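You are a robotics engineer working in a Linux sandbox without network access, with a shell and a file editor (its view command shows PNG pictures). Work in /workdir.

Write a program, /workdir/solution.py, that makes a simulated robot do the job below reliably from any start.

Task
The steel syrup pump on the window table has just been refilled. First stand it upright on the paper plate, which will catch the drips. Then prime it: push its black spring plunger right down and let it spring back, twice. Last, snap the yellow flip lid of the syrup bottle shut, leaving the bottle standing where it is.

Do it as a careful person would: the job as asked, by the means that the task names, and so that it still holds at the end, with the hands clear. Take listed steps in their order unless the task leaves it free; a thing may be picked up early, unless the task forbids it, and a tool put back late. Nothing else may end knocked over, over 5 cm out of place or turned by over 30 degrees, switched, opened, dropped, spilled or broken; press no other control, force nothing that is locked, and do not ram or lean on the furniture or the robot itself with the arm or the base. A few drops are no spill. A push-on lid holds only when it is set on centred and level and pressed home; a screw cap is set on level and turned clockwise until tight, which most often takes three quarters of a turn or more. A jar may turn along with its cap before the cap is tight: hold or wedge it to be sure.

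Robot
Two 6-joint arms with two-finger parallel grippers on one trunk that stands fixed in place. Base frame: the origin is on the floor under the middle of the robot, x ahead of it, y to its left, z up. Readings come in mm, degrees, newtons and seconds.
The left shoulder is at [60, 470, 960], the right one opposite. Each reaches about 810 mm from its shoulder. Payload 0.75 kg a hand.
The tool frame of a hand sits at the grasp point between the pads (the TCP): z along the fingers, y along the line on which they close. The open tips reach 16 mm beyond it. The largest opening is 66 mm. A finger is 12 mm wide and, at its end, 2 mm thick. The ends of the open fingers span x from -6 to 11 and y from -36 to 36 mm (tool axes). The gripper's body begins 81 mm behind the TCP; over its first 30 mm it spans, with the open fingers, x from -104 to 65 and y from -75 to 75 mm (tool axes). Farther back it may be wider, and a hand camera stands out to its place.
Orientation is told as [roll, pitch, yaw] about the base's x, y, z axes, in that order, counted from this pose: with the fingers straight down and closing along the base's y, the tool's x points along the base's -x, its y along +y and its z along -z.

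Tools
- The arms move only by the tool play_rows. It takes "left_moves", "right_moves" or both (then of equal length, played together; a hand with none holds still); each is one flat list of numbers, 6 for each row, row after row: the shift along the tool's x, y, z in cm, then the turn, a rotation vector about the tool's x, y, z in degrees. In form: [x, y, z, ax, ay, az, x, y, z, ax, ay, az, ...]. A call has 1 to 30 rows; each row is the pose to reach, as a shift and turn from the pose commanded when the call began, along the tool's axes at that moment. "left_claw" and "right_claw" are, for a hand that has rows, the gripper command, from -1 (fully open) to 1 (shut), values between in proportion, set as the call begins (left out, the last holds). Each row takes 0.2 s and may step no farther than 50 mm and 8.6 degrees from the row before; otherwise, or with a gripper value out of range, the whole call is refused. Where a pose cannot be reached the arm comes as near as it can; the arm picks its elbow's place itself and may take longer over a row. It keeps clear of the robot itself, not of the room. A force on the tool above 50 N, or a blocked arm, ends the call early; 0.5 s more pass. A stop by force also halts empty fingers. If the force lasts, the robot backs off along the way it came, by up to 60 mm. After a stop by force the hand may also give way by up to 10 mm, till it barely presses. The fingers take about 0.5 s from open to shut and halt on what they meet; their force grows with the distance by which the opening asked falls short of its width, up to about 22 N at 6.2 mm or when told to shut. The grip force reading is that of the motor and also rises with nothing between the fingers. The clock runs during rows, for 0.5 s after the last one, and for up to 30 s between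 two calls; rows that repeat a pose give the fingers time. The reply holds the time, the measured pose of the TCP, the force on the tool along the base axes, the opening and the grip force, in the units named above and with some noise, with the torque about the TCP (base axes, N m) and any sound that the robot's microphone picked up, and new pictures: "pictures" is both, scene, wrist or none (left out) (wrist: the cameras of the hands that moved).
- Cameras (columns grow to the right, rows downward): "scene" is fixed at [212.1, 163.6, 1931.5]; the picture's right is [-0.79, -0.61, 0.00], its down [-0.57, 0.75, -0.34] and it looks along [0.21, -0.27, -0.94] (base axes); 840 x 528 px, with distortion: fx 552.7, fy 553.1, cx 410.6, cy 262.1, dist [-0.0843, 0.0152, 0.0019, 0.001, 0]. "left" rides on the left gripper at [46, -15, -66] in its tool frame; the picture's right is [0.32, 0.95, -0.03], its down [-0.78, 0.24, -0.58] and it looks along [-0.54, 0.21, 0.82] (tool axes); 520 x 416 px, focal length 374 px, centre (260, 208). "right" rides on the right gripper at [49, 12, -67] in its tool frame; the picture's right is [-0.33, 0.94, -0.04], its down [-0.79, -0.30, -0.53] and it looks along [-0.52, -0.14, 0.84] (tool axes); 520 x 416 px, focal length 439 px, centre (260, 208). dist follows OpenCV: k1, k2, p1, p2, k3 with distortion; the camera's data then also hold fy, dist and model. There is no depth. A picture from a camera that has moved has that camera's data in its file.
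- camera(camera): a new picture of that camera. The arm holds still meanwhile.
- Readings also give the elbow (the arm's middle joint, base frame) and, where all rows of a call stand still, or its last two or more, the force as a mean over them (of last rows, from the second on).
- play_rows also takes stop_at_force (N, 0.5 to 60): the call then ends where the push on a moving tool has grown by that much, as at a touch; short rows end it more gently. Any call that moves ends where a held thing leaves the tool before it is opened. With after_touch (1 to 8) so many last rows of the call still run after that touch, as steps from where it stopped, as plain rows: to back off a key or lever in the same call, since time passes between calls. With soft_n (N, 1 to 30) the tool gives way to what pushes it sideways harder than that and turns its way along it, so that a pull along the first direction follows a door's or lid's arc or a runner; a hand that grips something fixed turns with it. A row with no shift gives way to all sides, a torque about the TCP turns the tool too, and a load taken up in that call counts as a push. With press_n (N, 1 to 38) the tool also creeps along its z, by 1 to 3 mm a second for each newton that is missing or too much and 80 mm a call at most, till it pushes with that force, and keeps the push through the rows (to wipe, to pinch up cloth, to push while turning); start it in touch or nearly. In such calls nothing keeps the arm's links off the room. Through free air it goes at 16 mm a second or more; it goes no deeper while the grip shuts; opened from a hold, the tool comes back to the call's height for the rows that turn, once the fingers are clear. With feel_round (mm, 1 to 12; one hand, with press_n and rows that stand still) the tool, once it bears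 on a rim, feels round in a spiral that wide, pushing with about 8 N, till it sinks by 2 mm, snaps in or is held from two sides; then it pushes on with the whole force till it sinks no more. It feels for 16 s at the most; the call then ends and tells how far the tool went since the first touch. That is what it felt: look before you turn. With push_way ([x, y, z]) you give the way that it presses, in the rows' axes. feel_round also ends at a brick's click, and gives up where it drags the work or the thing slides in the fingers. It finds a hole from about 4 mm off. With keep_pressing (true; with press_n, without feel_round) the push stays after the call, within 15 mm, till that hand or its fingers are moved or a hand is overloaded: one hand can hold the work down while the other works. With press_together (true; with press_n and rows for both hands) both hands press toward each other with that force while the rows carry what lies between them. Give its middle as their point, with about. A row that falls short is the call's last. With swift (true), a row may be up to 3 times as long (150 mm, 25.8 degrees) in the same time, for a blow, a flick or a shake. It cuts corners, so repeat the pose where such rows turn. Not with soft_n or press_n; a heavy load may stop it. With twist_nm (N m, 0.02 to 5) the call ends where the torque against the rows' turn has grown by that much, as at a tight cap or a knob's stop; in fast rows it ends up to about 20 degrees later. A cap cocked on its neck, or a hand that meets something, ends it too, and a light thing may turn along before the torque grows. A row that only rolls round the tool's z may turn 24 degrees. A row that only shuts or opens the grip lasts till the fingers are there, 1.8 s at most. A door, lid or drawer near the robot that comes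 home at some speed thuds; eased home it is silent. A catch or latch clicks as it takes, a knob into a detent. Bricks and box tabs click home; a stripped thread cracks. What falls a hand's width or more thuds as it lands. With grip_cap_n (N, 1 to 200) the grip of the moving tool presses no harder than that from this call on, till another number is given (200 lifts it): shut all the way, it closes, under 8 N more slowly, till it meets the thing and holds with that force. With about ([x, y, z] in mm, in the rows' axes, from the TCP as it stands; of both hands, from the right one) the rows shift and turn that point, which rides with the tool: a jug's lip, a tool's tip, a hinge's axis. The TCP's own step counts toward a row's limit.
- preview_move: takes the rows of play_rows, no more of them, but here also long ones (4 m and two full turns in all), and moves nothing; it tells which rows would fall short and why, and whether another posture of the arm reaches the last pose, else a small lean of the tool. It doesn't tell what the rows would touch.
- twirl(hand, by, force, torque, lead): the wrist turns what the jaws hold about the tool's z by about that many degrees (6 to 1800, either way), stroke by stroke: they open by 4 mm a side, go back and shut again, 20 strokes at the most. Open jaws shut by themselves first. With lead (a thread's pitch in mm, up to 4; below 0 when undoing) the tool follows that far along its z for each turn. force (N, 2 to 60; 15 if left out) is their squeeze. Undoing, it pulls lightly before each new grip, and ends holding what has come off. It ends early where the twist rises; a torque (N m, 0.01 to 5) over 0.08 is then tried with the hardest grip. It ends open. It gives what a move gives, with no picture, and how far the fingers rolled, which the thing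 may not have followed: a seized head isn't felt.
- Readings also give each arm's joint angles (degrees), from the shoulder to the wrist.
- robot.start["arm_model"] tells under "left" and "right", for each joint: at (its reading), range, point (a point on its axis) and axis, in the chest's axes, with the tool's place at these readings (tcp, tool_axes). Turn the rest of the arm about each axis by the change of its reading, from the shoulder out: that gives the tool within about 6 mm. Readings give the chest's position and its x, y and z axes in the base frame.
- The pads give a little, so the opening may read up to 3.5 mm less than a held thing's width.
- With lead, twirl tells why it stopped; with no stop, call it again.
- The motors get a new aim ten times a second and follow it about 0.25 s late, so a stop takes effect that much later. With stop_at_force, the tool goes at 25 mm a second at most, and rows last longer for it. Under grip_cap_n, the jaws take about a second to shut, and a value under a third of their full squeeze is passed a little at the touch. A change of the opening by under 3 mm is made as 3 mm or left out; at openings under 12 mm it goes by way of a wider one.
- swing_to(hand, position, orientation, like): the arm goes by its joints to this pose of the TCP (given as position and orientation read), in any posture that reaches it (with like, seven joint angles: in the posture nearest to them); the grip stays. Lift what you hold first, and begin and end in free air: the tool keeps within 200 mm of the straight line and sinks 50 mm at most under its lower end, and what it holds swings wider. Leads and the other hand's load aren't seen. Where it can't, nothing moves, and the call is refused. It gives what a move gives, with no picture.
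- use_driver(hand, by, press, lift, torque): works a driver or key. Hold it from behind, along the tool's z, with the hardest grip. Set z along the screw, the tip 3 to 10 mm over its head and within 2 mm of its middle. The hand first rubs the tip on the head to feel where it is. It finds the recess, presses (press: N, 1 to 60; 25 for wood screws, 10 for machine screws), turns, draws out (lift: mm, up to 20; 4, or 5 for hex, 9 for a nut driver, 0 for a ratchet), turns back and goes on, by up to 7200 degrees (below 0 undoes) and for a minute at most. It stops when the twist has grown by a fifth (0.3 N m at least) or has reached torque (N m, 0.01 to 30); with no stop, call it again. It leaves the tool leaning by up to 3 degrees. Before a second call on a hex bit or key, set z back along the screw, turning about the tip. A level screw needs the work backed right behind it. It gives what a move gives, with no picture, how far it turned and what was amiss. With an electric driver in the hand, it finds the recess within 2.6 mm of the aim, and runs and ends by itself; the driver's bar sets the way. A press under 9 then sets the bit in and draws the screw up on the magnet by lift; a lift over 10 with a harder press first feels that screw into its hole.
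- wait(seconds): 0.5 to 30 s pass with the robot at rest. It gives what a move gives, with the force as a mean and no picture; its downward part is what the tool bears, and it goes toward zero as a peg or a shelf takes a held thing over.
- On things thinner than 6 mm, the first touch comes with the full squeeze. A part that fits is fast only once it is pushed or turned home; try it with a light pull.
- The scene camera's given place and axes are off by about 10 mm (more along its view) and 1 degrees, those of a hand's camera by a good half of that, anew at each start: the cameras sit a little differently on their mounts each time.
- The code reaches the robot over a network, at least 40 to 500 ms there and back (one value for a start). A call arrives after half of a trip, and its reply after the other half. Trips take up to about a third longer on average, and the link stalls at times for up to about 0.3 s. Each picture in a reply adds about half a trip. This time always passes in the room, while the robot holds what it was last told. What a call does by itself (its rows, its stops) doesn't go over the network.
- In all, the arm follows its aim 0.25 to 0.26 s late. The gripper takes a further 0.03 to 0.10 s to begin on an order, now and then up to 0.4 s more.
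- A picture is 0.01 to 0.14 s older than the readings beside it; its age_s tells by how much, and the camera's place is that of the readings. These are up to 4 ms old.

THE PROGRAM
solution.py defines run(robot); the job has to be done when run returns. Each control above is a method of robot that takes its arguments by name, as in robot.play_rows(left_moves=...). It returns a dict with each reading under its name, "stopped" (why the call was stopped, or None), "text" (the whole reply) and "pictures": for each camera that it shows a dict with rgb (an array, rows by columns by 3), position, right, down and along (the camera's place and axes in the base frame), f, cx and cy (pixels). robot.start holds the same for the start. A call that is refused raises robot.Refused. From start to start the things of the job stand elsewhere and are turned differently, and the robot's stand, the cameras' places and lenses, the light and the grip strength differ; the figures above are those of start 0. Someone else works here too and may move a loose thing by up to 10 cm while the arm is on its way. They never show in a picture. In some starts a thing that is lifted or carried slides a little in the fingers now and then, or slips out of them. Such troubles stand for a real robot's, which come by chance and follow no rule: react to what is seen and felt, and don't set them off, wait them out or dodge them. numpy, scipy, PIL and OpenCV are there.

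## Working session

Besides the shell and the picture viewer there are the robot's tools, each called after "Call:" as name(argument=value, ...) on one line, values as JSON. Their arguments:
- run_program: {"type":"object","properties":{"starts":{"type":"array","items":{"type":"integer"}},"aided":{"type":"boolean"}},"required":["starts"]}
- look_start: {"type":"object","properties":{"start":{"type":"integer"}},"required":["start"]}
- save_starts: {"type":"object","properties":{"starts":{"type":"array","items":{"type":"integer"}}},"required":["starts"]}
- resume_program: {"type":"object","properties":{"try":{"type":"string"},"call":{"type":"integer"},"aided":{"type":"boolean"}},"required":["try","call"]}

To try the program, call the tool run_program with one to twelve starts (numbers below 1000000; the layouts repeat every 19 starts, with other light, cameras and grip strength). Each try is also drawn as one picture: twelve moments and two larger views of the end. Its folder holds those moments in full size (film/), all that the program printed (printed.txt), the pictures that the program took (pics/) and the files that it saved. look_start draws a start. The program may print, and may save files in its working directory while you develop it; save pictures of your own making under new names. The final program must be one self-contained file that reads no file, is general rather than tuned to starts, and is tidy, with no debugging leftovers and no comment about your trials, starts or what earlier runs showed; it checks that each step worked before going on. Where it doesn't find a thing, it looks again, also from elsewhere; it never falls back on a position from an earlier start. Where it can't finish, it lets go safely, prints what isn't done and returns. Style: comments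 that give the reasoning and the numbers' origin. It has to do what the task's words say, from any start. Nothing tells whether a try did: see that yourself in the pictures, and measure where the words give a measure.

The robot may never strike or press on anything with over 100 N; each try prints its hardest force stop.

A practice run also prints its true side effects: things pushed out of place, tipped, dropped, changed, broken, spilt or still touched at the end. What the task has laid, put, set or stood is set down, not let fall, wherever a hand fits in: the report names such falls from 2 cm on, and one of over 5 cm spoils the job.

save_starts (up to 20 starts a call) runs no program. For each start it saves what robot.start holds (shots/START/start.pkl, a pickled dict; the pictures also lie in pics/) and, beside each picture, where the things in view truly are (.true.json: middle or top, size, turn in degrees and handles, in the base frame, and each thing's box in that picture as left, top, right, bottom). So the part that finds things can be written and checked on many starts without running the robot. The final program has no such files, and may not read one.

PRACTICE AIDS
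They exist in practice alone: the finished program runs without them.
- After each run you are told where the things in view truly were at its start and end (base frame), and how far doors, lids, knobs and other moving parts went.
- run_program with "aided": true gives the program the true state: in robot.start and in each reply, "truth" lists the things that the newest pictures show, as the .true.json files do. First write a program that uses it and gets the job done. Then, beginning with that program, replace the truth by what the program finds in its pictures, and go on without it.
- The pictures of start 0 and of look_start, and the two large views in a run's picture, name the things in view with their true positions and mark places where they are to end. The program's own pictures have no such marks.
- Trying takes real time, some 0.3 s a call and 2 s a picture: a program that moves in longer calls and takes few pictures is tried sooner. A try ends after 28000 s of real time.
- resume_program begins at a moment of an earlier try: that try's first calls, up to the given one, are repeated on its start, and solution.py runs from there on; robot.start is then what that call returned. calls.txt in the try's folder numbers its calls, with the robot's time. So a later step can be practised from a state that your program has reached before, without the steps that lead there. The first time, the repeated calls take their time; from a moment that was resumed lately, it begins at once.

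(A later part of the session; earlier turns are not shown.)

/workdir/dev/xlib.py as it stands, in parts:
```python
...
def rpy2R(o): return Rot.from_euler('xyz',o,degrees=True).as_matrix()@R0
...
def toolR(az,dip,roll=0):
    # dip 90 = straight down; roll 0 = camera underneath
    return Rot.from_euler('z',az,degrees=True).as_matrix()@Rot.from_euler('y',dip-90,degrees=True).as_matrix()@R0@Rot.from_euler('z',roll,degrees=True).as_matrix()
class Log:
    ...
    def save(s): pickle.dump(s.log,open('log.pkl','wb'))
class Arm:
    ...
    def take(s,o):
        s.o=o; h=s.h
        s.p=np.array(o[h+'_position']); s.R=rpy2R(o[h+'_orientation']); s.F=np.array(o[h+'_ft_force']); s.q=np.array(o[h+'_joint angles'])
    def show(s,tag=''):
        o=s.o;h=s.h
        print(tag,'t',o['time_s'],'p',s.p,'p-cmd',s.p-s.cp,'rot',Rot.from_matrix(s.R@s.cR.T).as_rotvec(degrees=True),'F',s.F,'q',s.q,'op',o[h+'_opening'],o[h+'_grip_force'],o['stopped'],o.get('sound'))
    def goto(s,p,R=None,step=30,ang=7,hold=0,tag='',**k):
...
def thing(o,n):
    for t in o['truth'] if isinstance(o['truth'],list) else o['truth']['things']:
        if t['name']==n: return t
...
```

```bash
cd /workdir/runs/002_start0; ls -R; cut -c1-400 printed.txt; cat calls.txt | cut -c1-200; cat > /workdir/dev/mont.py <<'EOF'
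import sys
from PIL import Image, ImageDraw
def mont(files,out,cols=4,w=520,h=416):
    rows=(len(files)+cols-1)//cols
    W=Image.new('RGB',(w*cols,h*rows))
    for i,f in enumerate(files):
        im=Image.open(f).convert('RGB'); s=min(w/im.width,h/im.height); im=im.resize((int(im.width*s),int(im.height*s)),Image.LANCZOS)
        ImageDraw.Draw(im).text((3,3),f[-32:],fill=(255,0,255))
        W.paste(im,((i%cols)*w,(i//cols)*h))
    W.save(out)
if __name__=='__main__':
    c=int(sys.argv[2]); w=int(sys.argv[3])
    mont(sys.argv[4:],sys.argv[1],c,w,int(w*.8))
EOF
python3 /workdir/dev/mont.py /tmp/m.png 4 480 pics/*right.png pics/*left.png
```

```text
.:
calls.txt
film
film.png
log.pkl
pics
printed.txt
solution.py

./film:
00_0s.png
01_7s.png
02_7s.png
03_10s.png
04_12s.png
05_12s.png
06_22s.png
07_22s.png
08_28s.png
09_30s.png
10_30s.png
11_31s.png

./pics:
000_left.json
000_left.png
000_right.json
000_right.png
000_scene.json
000_scene.png
001_right.json
001_right.png
002_right.json
002_right.png
003_right.json
003_right.png
005_right.json
005_right.png
005_scene.json
005_scene.png
006_right.json
006_right.png
006_scene.json
006_scene.png
007_right.json
007_right.png
009_right.json
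009_right.png
009_scene.json
009_scene.png
010_right.json
010_right.png
011_left.json
011_left.png
011_scene.json
011_scene.png
012_left.json
012_left.png
012_scene.json
012_scene.png
[{'name': 'maple syrup pump', 'centre': [528.0, -258.0, 873.0], 'size': [110.0, 110.0, 200.0], 'yaw': 90.0, 'tilt': 0, 'foot_top_z': [773.0, 973.0]}, {'name': 'paper plate', 'centre': [562.0, -27.0, 783.0], 'size': [228.0, 228.0, 20.0], 'yaw': 119.0, 'tilt': 0, 'foot_top_z': [773.0, 793.0]}, {'name': 'maple syrup pump head', 'centre': [550.0, -258.0, 996.0], 'handles': [[528.0, -258.0, 1007.0]], '
 t 2.1 p [ 302.1 -185.1 1164.2] p-cmd [-0.3  0.2  0. ] rot [-0.   0.1  0. ] F [2.4 2.5 3.3] q [ 49.6   7.7   0.   59.9   0.2 113.2  49.5] op 0.0 17.4 None None
 t 4.6 p [ 302.3 -185.2 1164.2] p-cmd [-0.1  0.1  0. ] rot [0. 0. 0.] F [ 1.  -0.9 -0.3] q [ 49.6   7.7   0.   59.9   0.1 113.2  49.5] op 33.0 0.2 None None
 t 6.6 p [ 301.8 -185.  1164.1] p-cmd [-0.6  0.3 -0.1] rot [ 0.1  0.1 -0. ] F [2.1 3.7 3.9] q [ 49.6   7.7   0.   59.9   0.3 113.2  49.5] op 66.1 0.0 None None
 t 9.7 p [ 438.3 -297.6 1071.6] p-cmd [-0.2  1.  -4.2] rot [0.  1.1 0.2] F [11.5  7.9  3.1] q [ 24.3 -18.    0.  122.5   1.2  21.6  -0.9] op 66.1 0.0 None None
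time_s: 9.7
left_position: [300.7, 469.8, 1160.4]
left_orientation: [0.0, 0.4, 0.0]
left_ft_force: [-0.2, 0.6, 0.0]
left_mean force: [0.74, 0.79, 0.86]
left_moment: [0.08, 0.03, 0.01]
left_opening: 66.1
left_grip_force: 0.0
left_joint angles: [0.1, -19.1, 0.0, 90.2, 0.0, 109.3, 0.0]
left_elbow: [18.0, 470.0, 1263.0]
right_position: [438.3, -297.6, 1071.6]
right_orientation: [0.8, -54.0, 23.9]
right_ft_force: [11.5, 7.9, 3.1]
right_mean force: [11.91, 7.25, 2.68]
right_moment: [-0.21, 0.31, -0.01]
right_opening: 66.1
right_grip_force: 0.0
right_joint angles: [24.3, -18.0, 0.0, 122.5, 1.2, 21.6, -0.9]
right_elbow: [26.9, -484.9, 1264.0]
right joints allow a turn about the tool's z of: [170.0, -170.0]
chest position: [0.1, 0.1, 959.9]
chest axes: [[1.0, 0.0, 0.0], [0.0, 1.0, 0.0], [0.0, 0.0, 1.0]]
{'stopped': None, 'time_s': 9.7, 'left_position': [300.7, 469.8, 1160.4], 'left_orientation': [0.0, 0.4, 0.0], 'left_ft_force': [-0.2, 0.6, 0.0], 'left_mean force': [0.74, 0.79, 0.86], 'left_moment': [0.08, 0.03, 0.01], 'left_opening': 66.1, 'left_grip_force': 0.0, 'left_joint angles': [0.1, -19.1, 0.0, 90.2, 0.0, 109.3, 0.0], 'left_elbow': [18.0, 470.0, 1263.0], 'right_position': [438.3, -297.6, 
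 t 12.1 p [ 455.7 -291.7 1018.2] p-cmd [-0.5 -1.2  7.3] rot [ 0.9 -0.4  0.1] F [ 0.7 -0.9  8.6] q [ 24.   -6.2   0.  141.7  -0.8 -36.2   1.2] op 66.1 0.2 None None
 t 13.8 p [ 489.8 -276.  1002.9] p-cmd [-2.3 -1.7 -1. ] rot [ 0.6  0.3 -0.1] F [-10.7  -5.    4. ] q [ 24.2   2.1   0.  134.9  -0.3 -36.9   0.8] op 66.1 0.1 None None
 t 15.6 p [ 434.  -301.1 1057.3] p-cmd [ 0.7 -0.2 -9.7] rot [-0.1  1.1  0. ] F [ 0.8  2.3 -8.6] q [ 24.  -19.2   0.  129.2   2.8  11.1  -2.7] op 66.1 0.1 None None
 t 21.7 p [ 434.  -302.2 1059.2] p-cmd [ 0.7 -1.3 -7.8] rot [ 0.   1.3 -0. ] F [ 3.8  0.1 -5.4] q [ 23.8 -19.5   0.  129.    3.3  11.6 167. ] op 66.1 0.0 None None
 t 23.7 p [ 486.3 -278.1 1031.6] p-cmd [-2.3 -2.2 -0.4] rot [ 0.2  0.4 -0.2] F [-11.4  -3.8  -0.3] q [ 24.1  -6.4   0.  122.6   2.7   4.  167.5] op 66.1 0.1 None None
 t 27.9 p [ 373.1  181.3 1046.6] p-cmd [-0.1  3.9 -2.8] rot [0.8 0.1 0.5] F [-12.3   4.3  -1.8] q [  20.3   -2.8    0.   118.3   74.5   57.3 -104.9] op 66.1 0.0 None None
 t 30.1 p [377.2 108.9 981.9] p-cmd [-2.3  3.7 -3.7] rot [0.7 0.2 0. ] F [-9.2  7.9  1.4] q [  31.1    9.8    0.   116.3   86.9   46.9 -116.2] op 66.1 0.1 None None
{'stopped': None, 'text': 'right hand would fall short: row 1 (row 1: joint 2 at its end (1 is at the shoulder); short by 154.0 mm and 0.0 degrees; no clear posture reaches the last pose from here)', 'right hand would fall short': 'row 1 (row 1: joint 2 at its end (1 is at the shoulder); short by 154.0 mm and 0.0 degrees; no clear posture reaches the last pose from here)', 'truth': [{'name': 'mapl
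1 2.1 s play_rows
2 4.6 s play_rows
3 6.6 s play_rows
4 9.7 s play_rows
5 12.1 s play_rows
6 13.8 s play_rows
7 15.6 s play_rows
8 21.7 s play_rows
9 23.7 s play_rows
10 27.9 s play_rows
11 30.1 s play_rows
12 30.5 s preview_move
```

View /tmp/m.png

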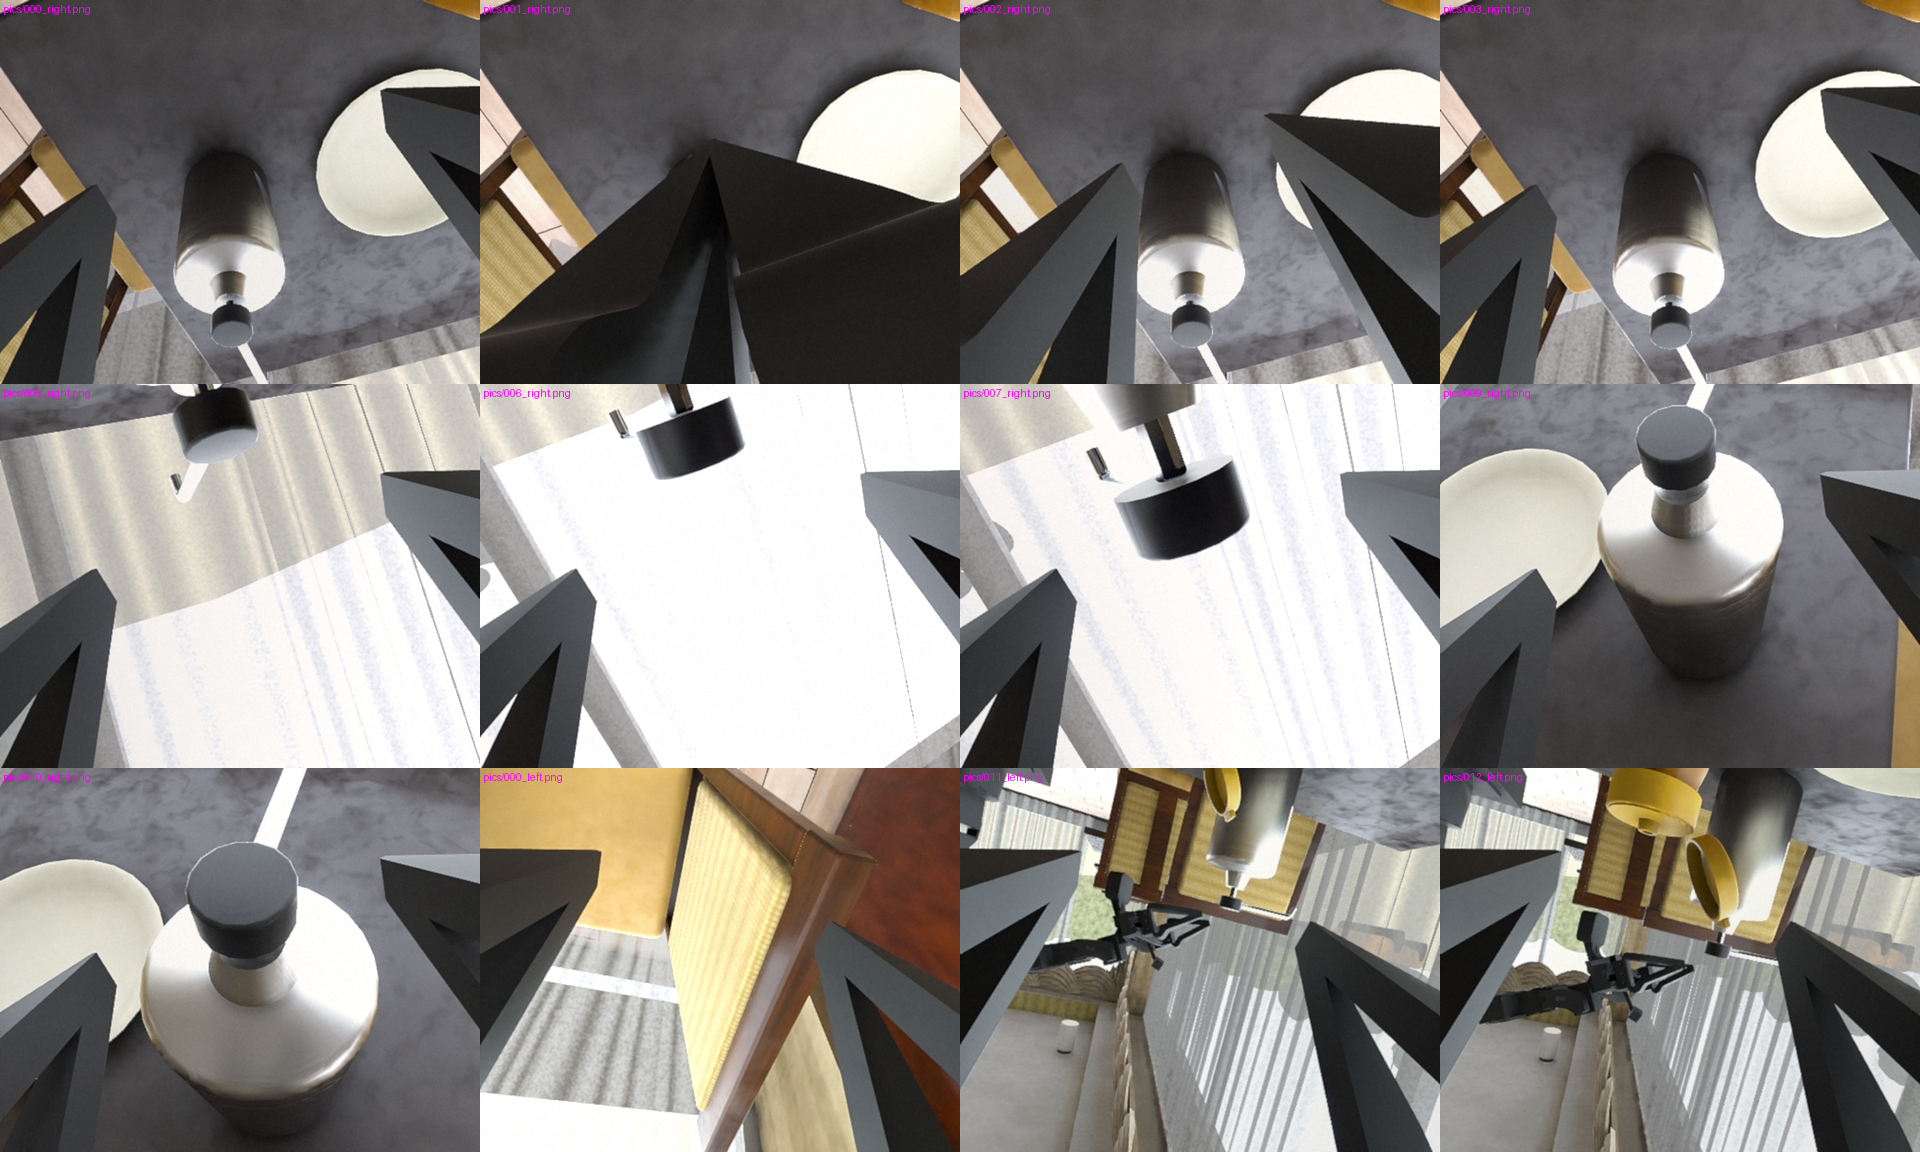

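View /workdir/runs/002_start0/film.png

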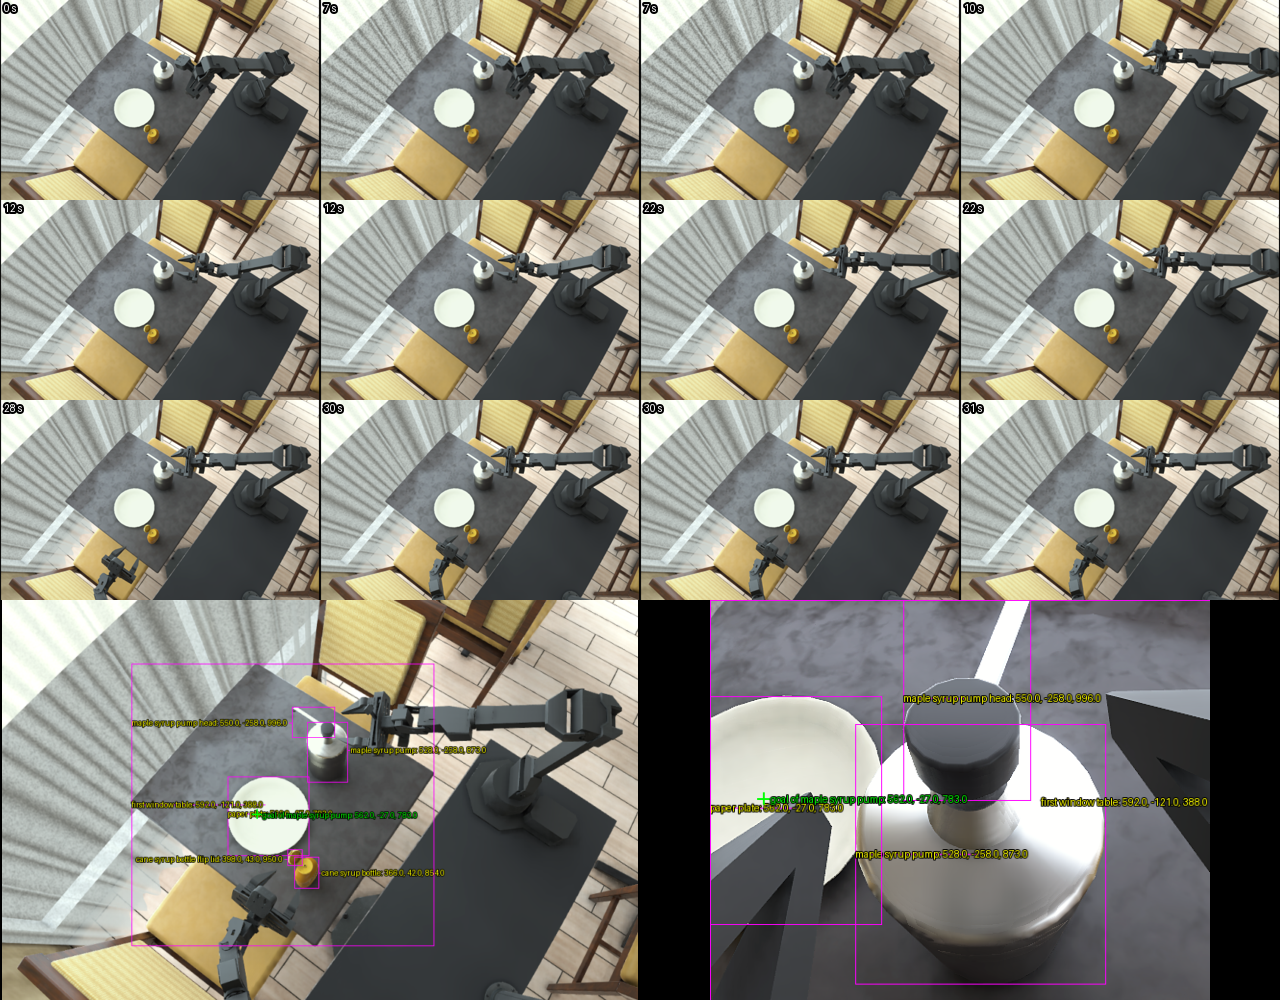

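```bash
cd /workdir; python3 -c "
import pickle,numpy as np
np.set_printoptions(precision=2,suppress=True,linewidth=200)
for s in range(0,20,2):
    d=pickle.load(open(f'shots/{s}/start.pkl','rb'))
    for h in ('left','right'):
        m=d['arm_model'][h]; P=np.array(m['point']); q=np.array(m['at']); T=np.array(m['tcp'])
        u=P[3]-P[1]; f=P[5]-P[3]; t=T-P[5]; A=np.array(m['axis']); Z=np.array(m['tool_axes'])
        az=np.arctan2(f[1],f[0]); e=np.array([np.cos(az),np.sin(az),0])
        au=np.degrees(np.arctan2(u@e,u[2])); af=np.degrees(np.arctan2(f@e,f[2])); at=np.degrees(np.arctan2(t@e,t[2]))%360
        print(s,h,np.array([np.linalg.norm(u),np.linalg.norm(f),np.linalg.norm(t),np.degrees(az),q[0],au-q[1],af-q[1]-q[3],at-af-q[5],A[4]@f/300,A[6]@Z[2]]),Z@t)
"
```

```text
0 left [305.88 300.01 199.7   -0.06   0.06  11.23   0.01  -0.03  -1.    -1.  ] [  0.06   0.06 199.71]
0 right [305.9  299.97 199.82  49.56  49.55  11.22  -0.01  -0.02   1.     1.  ] [  0.06   0.02 199.81]
2 left [305.83 300.05 199.71 -36.14  36.14  11.22   0.    -0.01  -1.    -1.  ] [  0.16  -0.04 199.71]
2 right [305.84 300.04 199.71  -0.06  -0.06  11.23   0.    -0.01   1.     1.  ] [  0.12   0.02 199.71]
4 left [305.87 300.01 199.72 -49.21  49.2   11.22   0.01  -0.03  -1.    -1.  ] [  0.06   0.02 199.71]
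4 right [305.81 299.94 199.71  -0.02  -0.03  11.23  -0.    -0.04   1.     1.  ] [  0.    -0.06 199.71]
6 left [305.85 299.97 199.7  -60.43  60.44  11.24   0.    -0.01  -1.    -1.  ] [  0.18  -0.08 199.7 ]
6 right [305.8  300.03 199.72  59.98  59.97  11.22  -0.    -0.01   1.     1.  ] [  0.04  -0.   199.72]
8 left [305.86 299.99 199.71 -49.25  49.24  11.22  -0.    -0.02  -1.    -1.  ] [  0.02   0.04 199.72]
8 right [305.85 300.04 199.81  -0.08  -0.07  11.23   0.    -0.01   1.     1.  ] [  0.1   -0.02 199.81]
10 left [305.88 300.04 199.71  -0.1    0.1   11.22   0.01  -0.03  -1.    -1.  ] [  0.08  -0.04 199.71]
10 right [305.87 300.08 199.71 -88.56 -88.57  11.22   0.01  -0.01   1.     1.  ] [  0.12   0.02 199.72]
12 left [305.89 299.91 199.71  -0.12   0.13  11.24   0.01  -0.04  -1.    -1.  ] [  0.04  -0.08 199.7 ]
12 right [305.87 299.94 199.71  36.35  36.34  11.22   0.01  -0.04   1.     1.  ] [  0.    -0.02 199.71]
14 left [305.87 300.02 199.71 -48.93  48.94  11.22   0.    -0.02  -1.    -1.  ] [  0.1    0.   199.72]
14 right [305.88 299.94 199.71   0.     0.01  11.23   0.01  -0.02   1.     1.  ] [  0.1    0.08 199.72]
16 left [305.87 299.98 199.81 -59.51  59.53  11.23  -0.    -0.01  -1.    -1.  ] [  0.1   -0.02 199.81]
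16 right [305.85 300.   199.81  59.51  59.52  11.23  -0.01   0.     1.     1.  ] [  0.08  -0.04 199.8 ]
18 left [305.83 299.94 199.81  -0.12   0.12  11.23  -0.02  -0.03  -1.    -1.  ] [  0.    -0.04 199.81]
18 right [305.88 299.97 199.71  48.96  48.96  11.22   0.    -0.02   1.     1.  ] [  0.1   -0.04 199.72]
```

```bash
cd /workdir && cat >> dev/xlib.py <<'EOF'
def rz(a): return Rot.from_euler('z',a,degrees=True).as_matrix()
def ry(a): return Rot.from_euler('y',a,degrees=True).as_matrix()
def rx(a): return Rot.from_euler('x',a,degrees=True).as_matrix()
def fk(sh,q):
    A=rz(q[0]); e=sh+A@ry(q[1]+11.23)@[0,0,305.9]; F=A@ry(q[1]+q[2]); w=e+F[:,2]*300
    R=F@rz(q[3])@ry(q[4])@rz(q[5]); return w+R[:,2]*199.7,R
def ik(sh,p,R):
    w=p-R[:,2]*199.7-sh; d=np.linalg.norm(w)
    c=(d*d-305.9**2-300**2)/(2*305.9*300)
    if abs(c)>1: return None
    b=np.arccos(c); up=np.arctan2(np.hypot(w[0],w[1]),w[2])-np.arctan2(300*np.sin(b),305.9+300*c)
    q=np.array([np.degrees(np.arctan2(w[1],w[0])),np.degrees(up)-11.23,np.degrees(b)+11.23])
    M=(rz(q[0])@ry(q[1]+q[2])).T@R
    return np.r_[q,Rot.from_matrix(M).as_euler('ZYZ',degrees=True)]
def jgo(a,p,R,hold=1,tag='',**k):
    q0=ik(a.sh,a.cp,a.cR); q1=ik(a.sh,np.array(p,float),R); print('jgo',q1)
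    if q1 is None: return
    n=int(np.abs(q1-q0).max()/4)+2
    P=[fk(a.sh,q0+(q1-q0)*(i+1)/n) for i in range(n)]+[(np.array(p,float),R)]*hold
    if 'claw' in k: k[a.h+'_claw']=k.pop('claw')
    while P:
        c,P=P[:30],P[30:]
        rows=[np.r_[a.cR.T@(x-a.cp)/10,Rot.from_matrix(a.cR.T@M).as_rotvec(degrees=True)] for x,M in c]
        kk=dict(k); kk[a.h+'_moves']=[float(x) for x in np.ravel(rows)]
        if P: kk.pop('pictures',None)
        o=a.r.play_rows(**kk); a.take(o); a.cp,a.cR=c[-1]
    a.show(tag); return o
def campose(a,target,R,dist):
    pic=a.r.start['pictures'][a.h]; R0_=rpy2R(a.r.start[a.h+'_orientation'])
    c=R0_.T@(pic['position']-a.r.start[a.h+'_position']); al=R0_.T@(pic['along']-0.12*pic['down'])
    return np.array(target)-R@(c+al*dist)
EOF
cat > dev/e2.py <<'EOF'
def main(r):
    a=Arm(r,'right'); b=Arm(r,'left')
    K=np.array(thing(r.start,'maple syrup pump head')['handles'][0])
    B=np.array(thing(r.start,'cane syrup bottle flip lid')['pivot'])
    # right gripper seen by left camera
    G=np.array([400,0,1250.])
    jgo(a,G,toolR(10,0,0))
    R=toolR(-85,35,0)
    c=G-toolR(10,0)[:,2]*70
    jgo(b,campose(b,c,R,330),R,pictures='both')
    a.goto(a.cp,claw=1,hold=3)
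    c=G-toolR(10,0)[:,2]*25
    jgo(b,campose(b,c,R,190),R,pictures='wrist')
    c=G-toolR(10,0)[:,2]*70
    jgo(b,campose(b,c,R,330),R)
    jgo(a,G,toolR(10,0,90),claw=-1)
    r.camera(camera='left')
    a.goto(a.cp,claw=1,hold=3)
    c=G-toolR(10,0)[:,2]*25
    jgo(b,campose(b,c,R,230),R,pictures='wrist')
    jgo(a,[300,-400,1150],toolR(10,30,0),claw=-1)
    R=toolR(-90,40,0)
    jgo(b,campose(b,B+[0,0,100],R,150),R)
    b.goto(campose(b,B+[0,0,10],R,150),R,pictures='wrist')
    b.goto(campose(b,B+[0,0,-20],R,290),R,pictures='wrist')
    R=toolR(-90,70,0)
    jgo(b,campose(b,B+[0,0,10],R,140),R,pictures='wrist')
    R=toolR(-90,90,0)
    jgo(b,B+[0,0,70],R,pictures='wrist')
    R=toolR(0,90,0)
    jgo(b,B+[0,0,70],R,pictures='wrist')
    R=toolR(30,38,0)
    jgo(a,campose(a,K-[0,0,50],R,300),R,pictures='wrist')
    a.goto(campose(a,K-[0,0,30],R,180),R,pictures='wrist')
    a.goto(campose(a,K-[0,0,30],R,250),R)
    R=toolR(70,38,0)
    jgo(a,campose(a,K-[0,0,30],R,200),R,pictures='wrist')
EOF
cat dev/xlib.py dev/e2.py > solution.py
```

```text
(no output)
```

Call:
run_program(starts=[0], aided=true)

```text
start 0: the program ran to its end; ended at 69 s after 21 calls; force stops 0; side effects: none; picture: runs/003_start0/film.png
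truly, at the start (base frame, mm): maple syrup pump middle [528.0, -258.0, 873.0], turned 90.0 degrees; paper plate middle [562.0, -27.0, 783.0], turned 119.0 degrees; maple syrup pump head middle [550.0, -258.0, 996.0], slid to -0.0 (shut 0.0, open 13.0); cane syrup bottle flip lid middle [398.0, 43.0, 950.0], turned to 124.0 degrees (shut 0.0, open 150.0); cane syrup bottle middle [366.0, 42.0, 854.0], turned -88.0 degrees
truly, at the end (base frame, mm): maple syrup pump middle [528.0, -258.0, 873.0], turned 90.0 degrees; paper plate middle [562.0, -27.0, 783.0], turned 119.0 degrees; maple syrup pump head middle [550.0, -258.0, 996.0], slid to -0.0 (shut 0.0, open 13.0); cane syrup bottle flip lid middle [398.0, 43.0, 950.0], turned to 124.0 degrees (shut 0.0, open 150.0); cane syrup bottle middle [366.0, 42.0, 854.0], turned -88.0 degrees; first window table middle [592.0, -121.0, 388.0], turned -88.0 degrees
truly, parts that move: maple syrup pump head slides from 0 (shut) to 13 (open) mm: -0 at the start, -0 to -0 on the way, -0 at the end; cane syrup bottle flip lid turns from 0 (shut) to 150 (open) degrees: 124 at the start, 124 to 124 on the way, 124 at the end
   62.2 173.2] op 66.1 0.1 None None
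 t 25.2 p [ 399.2   -1.3 1252.3] p-cmd [-0.8 -1.3  2.3] rot [ 0.1 -0.1 -0.2] F [-3.4 -9.5 -2.3] q [ 71.9  20.1   0.   64.  -87.   62.2 173.4] op 0.0 16.8 None None
jgo [-32.8  -2.9  66.1 -41.3  79.1  45.9]
 t 27.3 p [ 334.2  137.2 1278. ] p-cmd [-2.5 -0.9 -5.4] rot [ 0.9  0.1 -0.2] F [ -8.9   9.1 -11.6] q [ 33.3  -3.1   0.   66.9  40.4  79.1 -45.9] op 66.1 0.1 None None
jgo [ 29.8 -55.  131.7 -23.6  47.3  26.7]
 t 36.7 p [ 300.2 -400.8 1150.5] p-cmd [ 0.2 -0.8  0.5] rot [0.4 0.2 0.1] F [3.6 6.6 8.1] q [ 28.6 -55.1   0.  131.6 -21.8  47.   25.1] op 66.1 0.0 None None
jgo [-33.9   4.7  97.3 -49.6  56.6  76.7]
 t 39.4 p [ 373.7  106.9 1063.6] p-cmd [ 0.5  0.2 -0.1] rot [ 0.3 -0.5  0.1] F [ 1.8 -0.4  6.3] q [ 34.    4.6   0.   97.2  49.   56.3 -76.5] op 66.1 0.0 None None
 t 40.8 p [371.8 107.1 975.7] p-cmd [-1.4  0.4  2. ] rot [ 0.3 -0.6 -0.2] F [ 2.9 -0.7  5.2] q [ 34.1  10.    0.  107.9  59.5  46.9 -93.5] op 66.1 0.0 None None
 t 42.6 p [350.  239.8 970. ] p-cmd [ 1.9 -1.9 -5.6] rot [0.5 0.6 0.2] F [11.5 -5.6 -2.7] q [  15.1   -2.     0.   124.8   59.    59.  -107.7] op 66.1 0.1 None None
jgo [-45.9  19.2  78.5 -14.9  68.3  47.9]
 t 47.0 p [375.3  80.4 991.3] p-cmd [ 0.3  3.5 -4.2] rot [ 0.6 -0.3  0.2] F [-12.6  13.3  -6. ] q [ 45.8  19.1   0.   79.5  14.2  67.7 -47.9] op 66.1 0.0 None None
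jgo [-52.8  41.6  36.8   0.  101.7  37.2]
 t 50.5 p [ 386.4   42.5 1001.7] p-cmd [ 1.4  0.5 -4.3] rot [ 0.7 -0.1 -0.3] F [-17.9  24.2 -11.1] q [ 52.8  42.2   0.   36.3  -0.5 102.  -37.6] op 66.1 0.0 None None
jgo [-52.8  41.6  36.8   0.  101.7 -52.8]
 t 56.4 p [ 386.9   42.  1001.8] p-cmd [ 1.9  0.  -4.2] rot [ 0.8 -0.1 -0.2] F [ 4.8 -6.4  5.2] q [ 52.8  42.7   0.   35.5  -0.5 102.4  52.5] op 66.1 0.0 None None
jgo [ 17.9 -38.2 145.1  24.3  23.6 -30. ]
 t 60.6 p [ 335.9 -345.6 1027.4] p-cmd [-1.3  0.2  5. ] rot [ 0.7 -0.9  0.3] F [-2.1  0.8  4.5] q [ 17.7 -39.2   0.  145.2  25.7  23.8 -31.4] op 66.1 0.0 None None
 t 62.2 p [ 440.7 -299.3 1012.6] p-cmd [-4.2 -1.2 -2.6] rot [0.3 0.2 0.1] F [-9.1 -5.3 -1.1] q [ 20.5 -12.9   0.  128.6  31.9  14.9 -36.8] op 66.1 0.2 None None
 t 63.8 p [ 383.9 -323.1 1026.9] p-cmd [ 1.8  2.8 -4.2] rot [0.3 0.4 0.3] F [12.5  6.4 -0.8] q [ 19.6 -26.6   0.  136.9  25.6  20.3 -30.5] op 66.1 0.0 None None
jgo [ -5.8   5.9 105.5  56.7  66.2 -99.3]
 t 68.5 p [ 478.9 -360.2 1019.5] p-cmd [-2.5 -0.4 -0.2] rot [ 0.4  0.2 -0. ] F [-13.3   2.4  -1.6] q [ -6.1   5.6   0.  106.1  56.9  66.4 -99.6] op 66.1 0.0 None None
```

```bash
cd /workdir/runs/003_start0; python3 /workdir/dev/mont.py /tmp/m.png 4 500 $(ls pics/*left.png pics/*right.png | grep -v 000_)
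```

```text
(no output)
```

View /tmp/m.png

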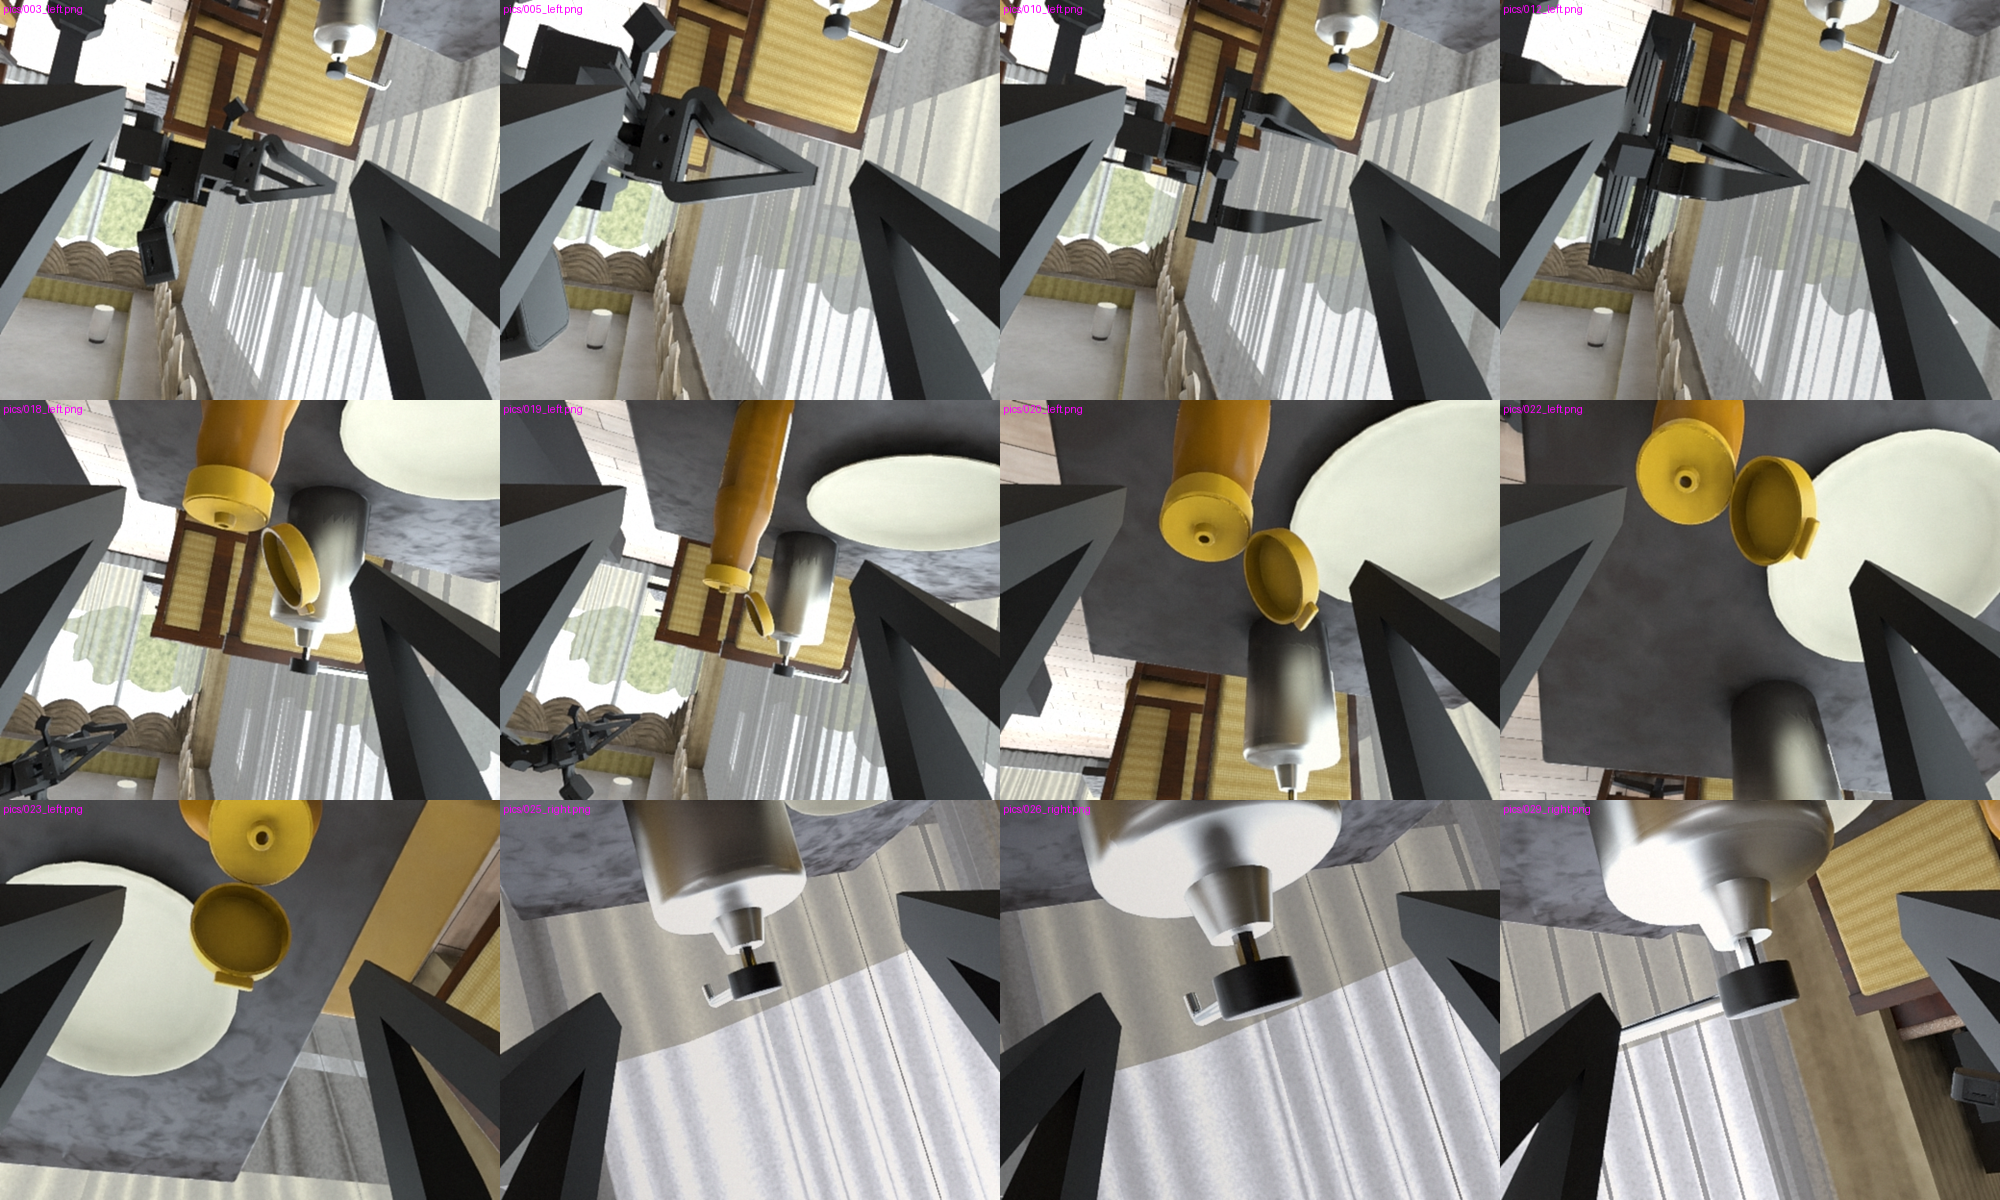

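```bash
cd /workdir && cat > dev/rect.py <<'EOF'
import sys; sys.path.insert(0,'/workdir/dev')
from xlib import *
def proj(p,X):
    d=np.asarray(X,float)-p['position']; z=d@p['along']; x=d@p['right']/z; y=d@p['down']/z
    if p.get('dist') is not None:
        k1,k2,p1,p2,k3=p['dist']; r=x*x+y*y; g=1+k1*r+k2*r*r
        x,y=x*g+2*p1*x*y+p2*(r+2*x*x),y*g+p1*(r+2*y*y)+2*p2*x*y
    return np.stack([p['cx']+p['f']*x,p['cy']+p.get('fy',p['f'])*y],-1)
def rect(p,O,U,V,ur,vr,s=5,grid=10,gamma=1):
    u=np.arange(ur[0],ur[1],1/s); v=np.arange(vr[1],vr[0],-1/s)
    X=np.array(O)+u[None,:,None]*U+v[:,None,None]*V
    m=(proj(p,X)-.5).astype(np.float32)
    im=cv2.remap(p['rgb'],m[...,0],m[...,1],cv2.INTER_CUBIC)
    im=(255*(im/255.)**gamma).astype(np.uint8); o=im.copy()
    for g in range(-500,500,grid):
        x=int((g-ur[0])*s); y=int((vr[1]-g)*s)
        cv2.line(o,(x,0),(x,9999),(255,0,0) if g%50==0 else (0,200,255)); cv2.line(o,(0,y),(9999,y),(255,0,0) if g%50==0 else (0,200,255))
    im=cv2.addWeighted(im,.6,o,.4,0)
    for g in range(-500,500,grid*2):
        x=int((g-ur[0])*s); y=int((vr[1]-g)*s)
        cv2.putText(im,str(g),(x,12),0,.4,(255,0,255)); cv2.putText(im,str(g),(0,y),0,.4,(255,0,255))
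    return im
def save(f,im): cv2.imwrite(f,im[...,::-1])
EOF
python3 -c "
import sys; sys.path.insert(0,'dev')
from rect import *
L=pickle.load(open('runs/003_start0/log.pkl','rb'))
K=np.array([528,-258,1007.]);Z=np.array([0,0,1.])
ims=[]
for i in (25,26):
    p=L[i][2]['pictures']['right']; d=K-p['position']; print(d); U=np.cross(d,Z);U/=np.linalg.norm(U)
    ims.append(rect(p,K,U,Z,(-65,65),(-110,20)))
p=L[18][2]['pictures']['left']; ims.append(rect(p,[385,42,936],np.array([1,0,0]),Z,(-70,60),(-70,60)))
top=np.hstack(ims); ims=[]
for i,ax in ((5,0),(13,1)):
    o=L[i][2];p=o['pictures']['left'];R=rpy2R(o['right_orientation'])
    ims.append(rect(p,o['right_position'],R[:,2],R[:,ax],(-100,30),(-60,70),gamma=.5))
o=L[3][2];p=o['pictures']['left'];R=rpy2R(o['right_orientation'])
ims.append(rect(p,o['right_position'],R[:,2],R[:,0],(-230,30),(-140,120),s=2.5,gamma=.5))
save('/tmp/m.png',np.vstack([top,np.hstack(ims)]))
"
```

```text
Traceback (most recent call last):
  File "<string>", line 8, in <module>
    p=L[i][2]['pictures']['right']; d=K-p['position']; print(d); U=np.cross(d,Z);U/=np.linalg.norm(U)
      ~^^^
IndexError: list index out of range
```

View /tmp/m.png

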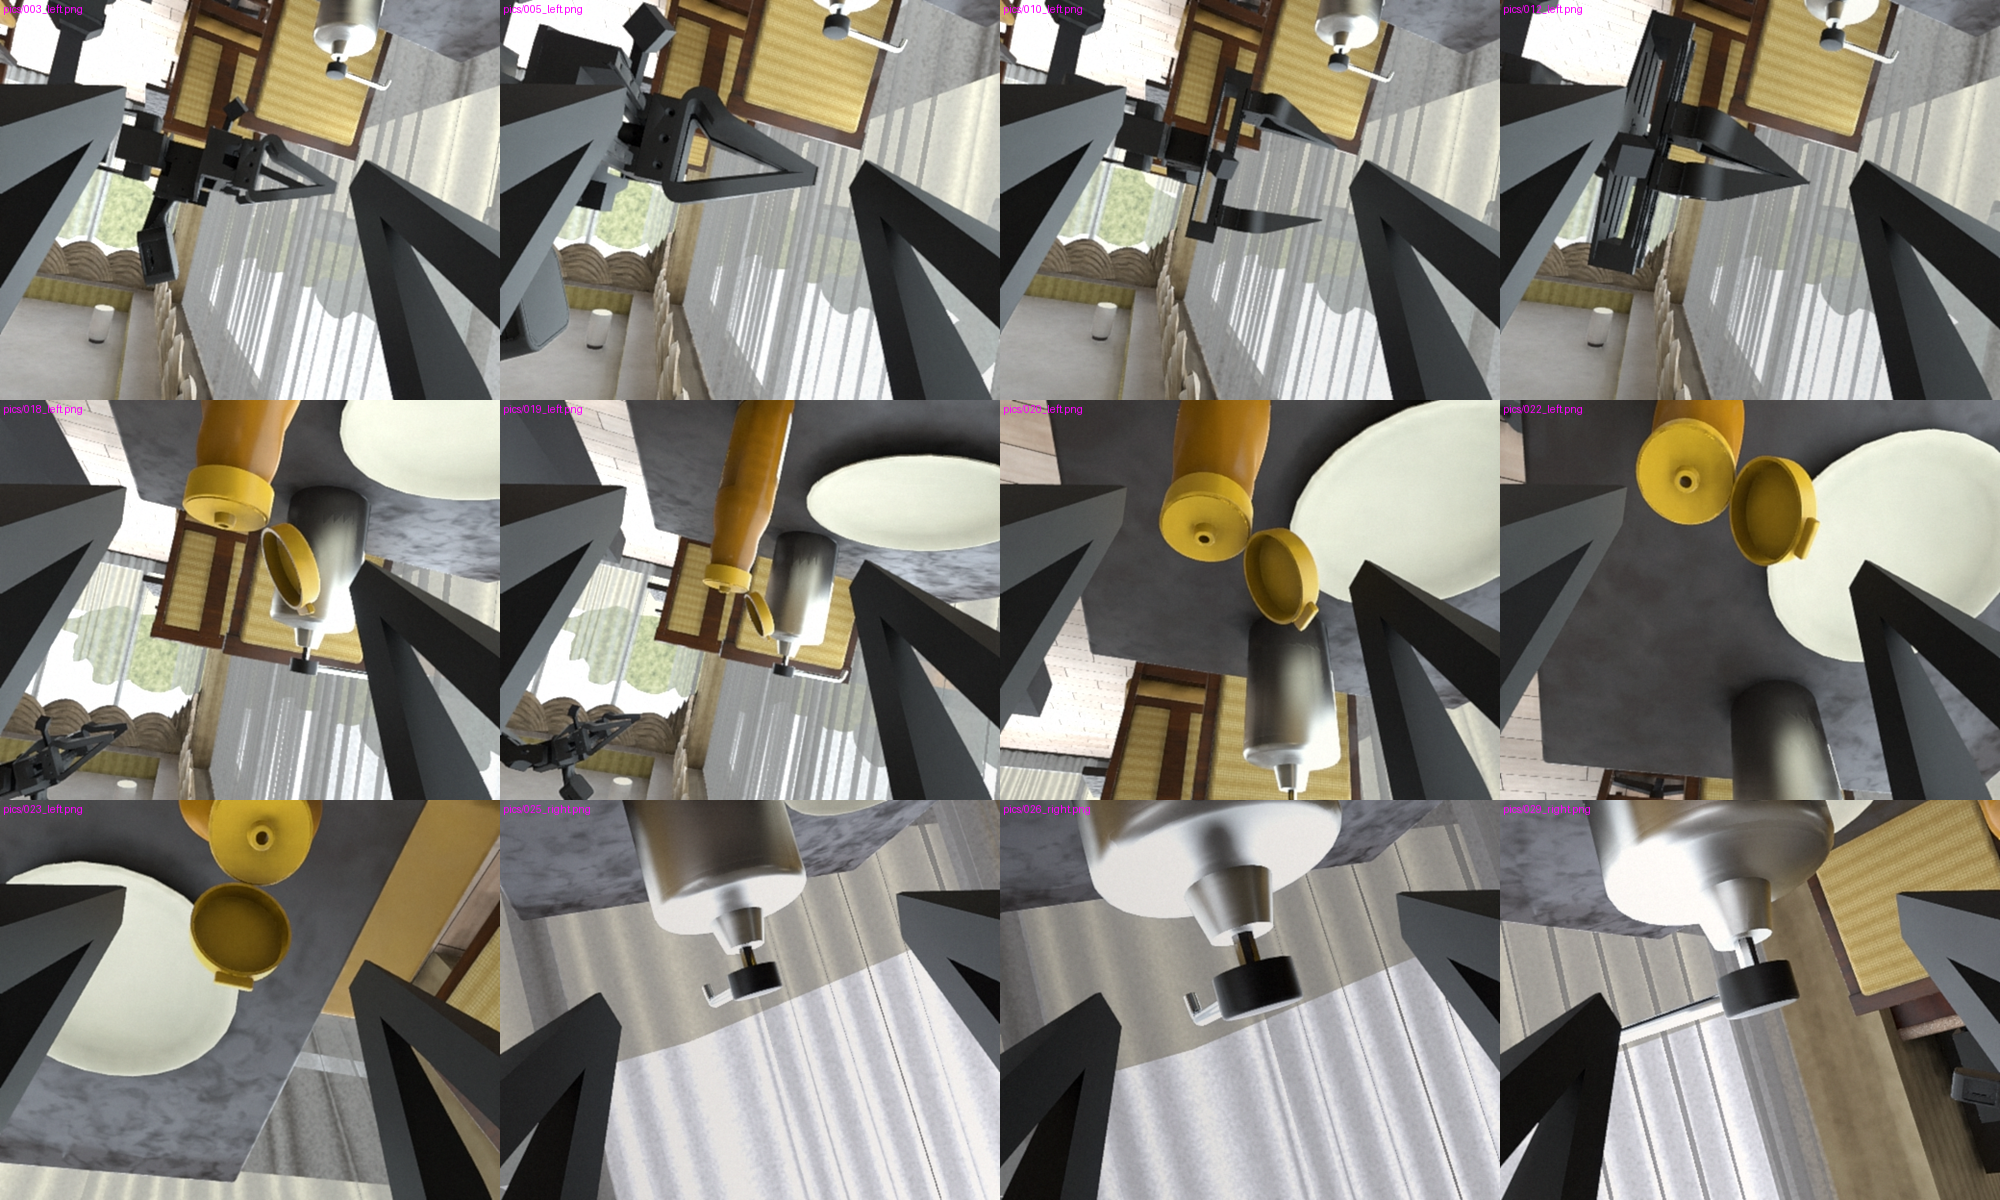

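```bash
cd /workdir && python3 -c "
import sys; sys.path.insert(0,'dev')
from rect import *
L=pickle.load(open('runs/003_start0/log.pkl','rb'))
O=[o for n,k,o in L[1:] if o.get('pictures')]
print(len(O),[list(o['pictures']) for o in O], list(O[2].keys()))
K=np.array([528,-258,1007.]);Z=np.array([0,0,1.])
ims=[]
for i in (9,10):
    p=O[i]['pictures']['right']; d=K-p['position']; print(d); U=np.cross(d,Z);U/=np.linalg.norm(U)
    ims.append(rect(p,K,U,Z,(-65,65),(-110,20)))
p=O[4]['pictures']['left']; ims.append(rect(p,[385,42,936],np.array([1,0,0]),Z,(-70,60),(-70,60)))
top=np.hstack(ims); ims=[]
for i,ax in ((1,0),(3,1)):
    o=O[i];p=o['pictures']['left'];R=rpy2R(o['right_orientation'])
    ims.append(rect(p,o['right_position'],R[:,2],R[:,ax],(-100,30),(-60,70),gamma=.5))
o=O[0];p=o['pictures']['left'];R=rpy2R(o['right_orientation'])
ims.append(rect(p,o['right_position'],R[:,2],R[:,0],(-230,30),(-140,120),s=2.5,gamma=.5))
save('/tmp/m2.png',np.vstack([top,np.hstack(ims)]))
"
```

```text
12 [['scene', 'left'], ['left'], ['left'], ['left'], ['left'], ['left'], ['left'], ['left'], ['left'], ['right'], ['right'], ['right']] ['stopped', 'text', 'taken', 'truth', 'pictures']
[270.6 119.5 -21.6]
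[165.7  72.7  -8.1]
```

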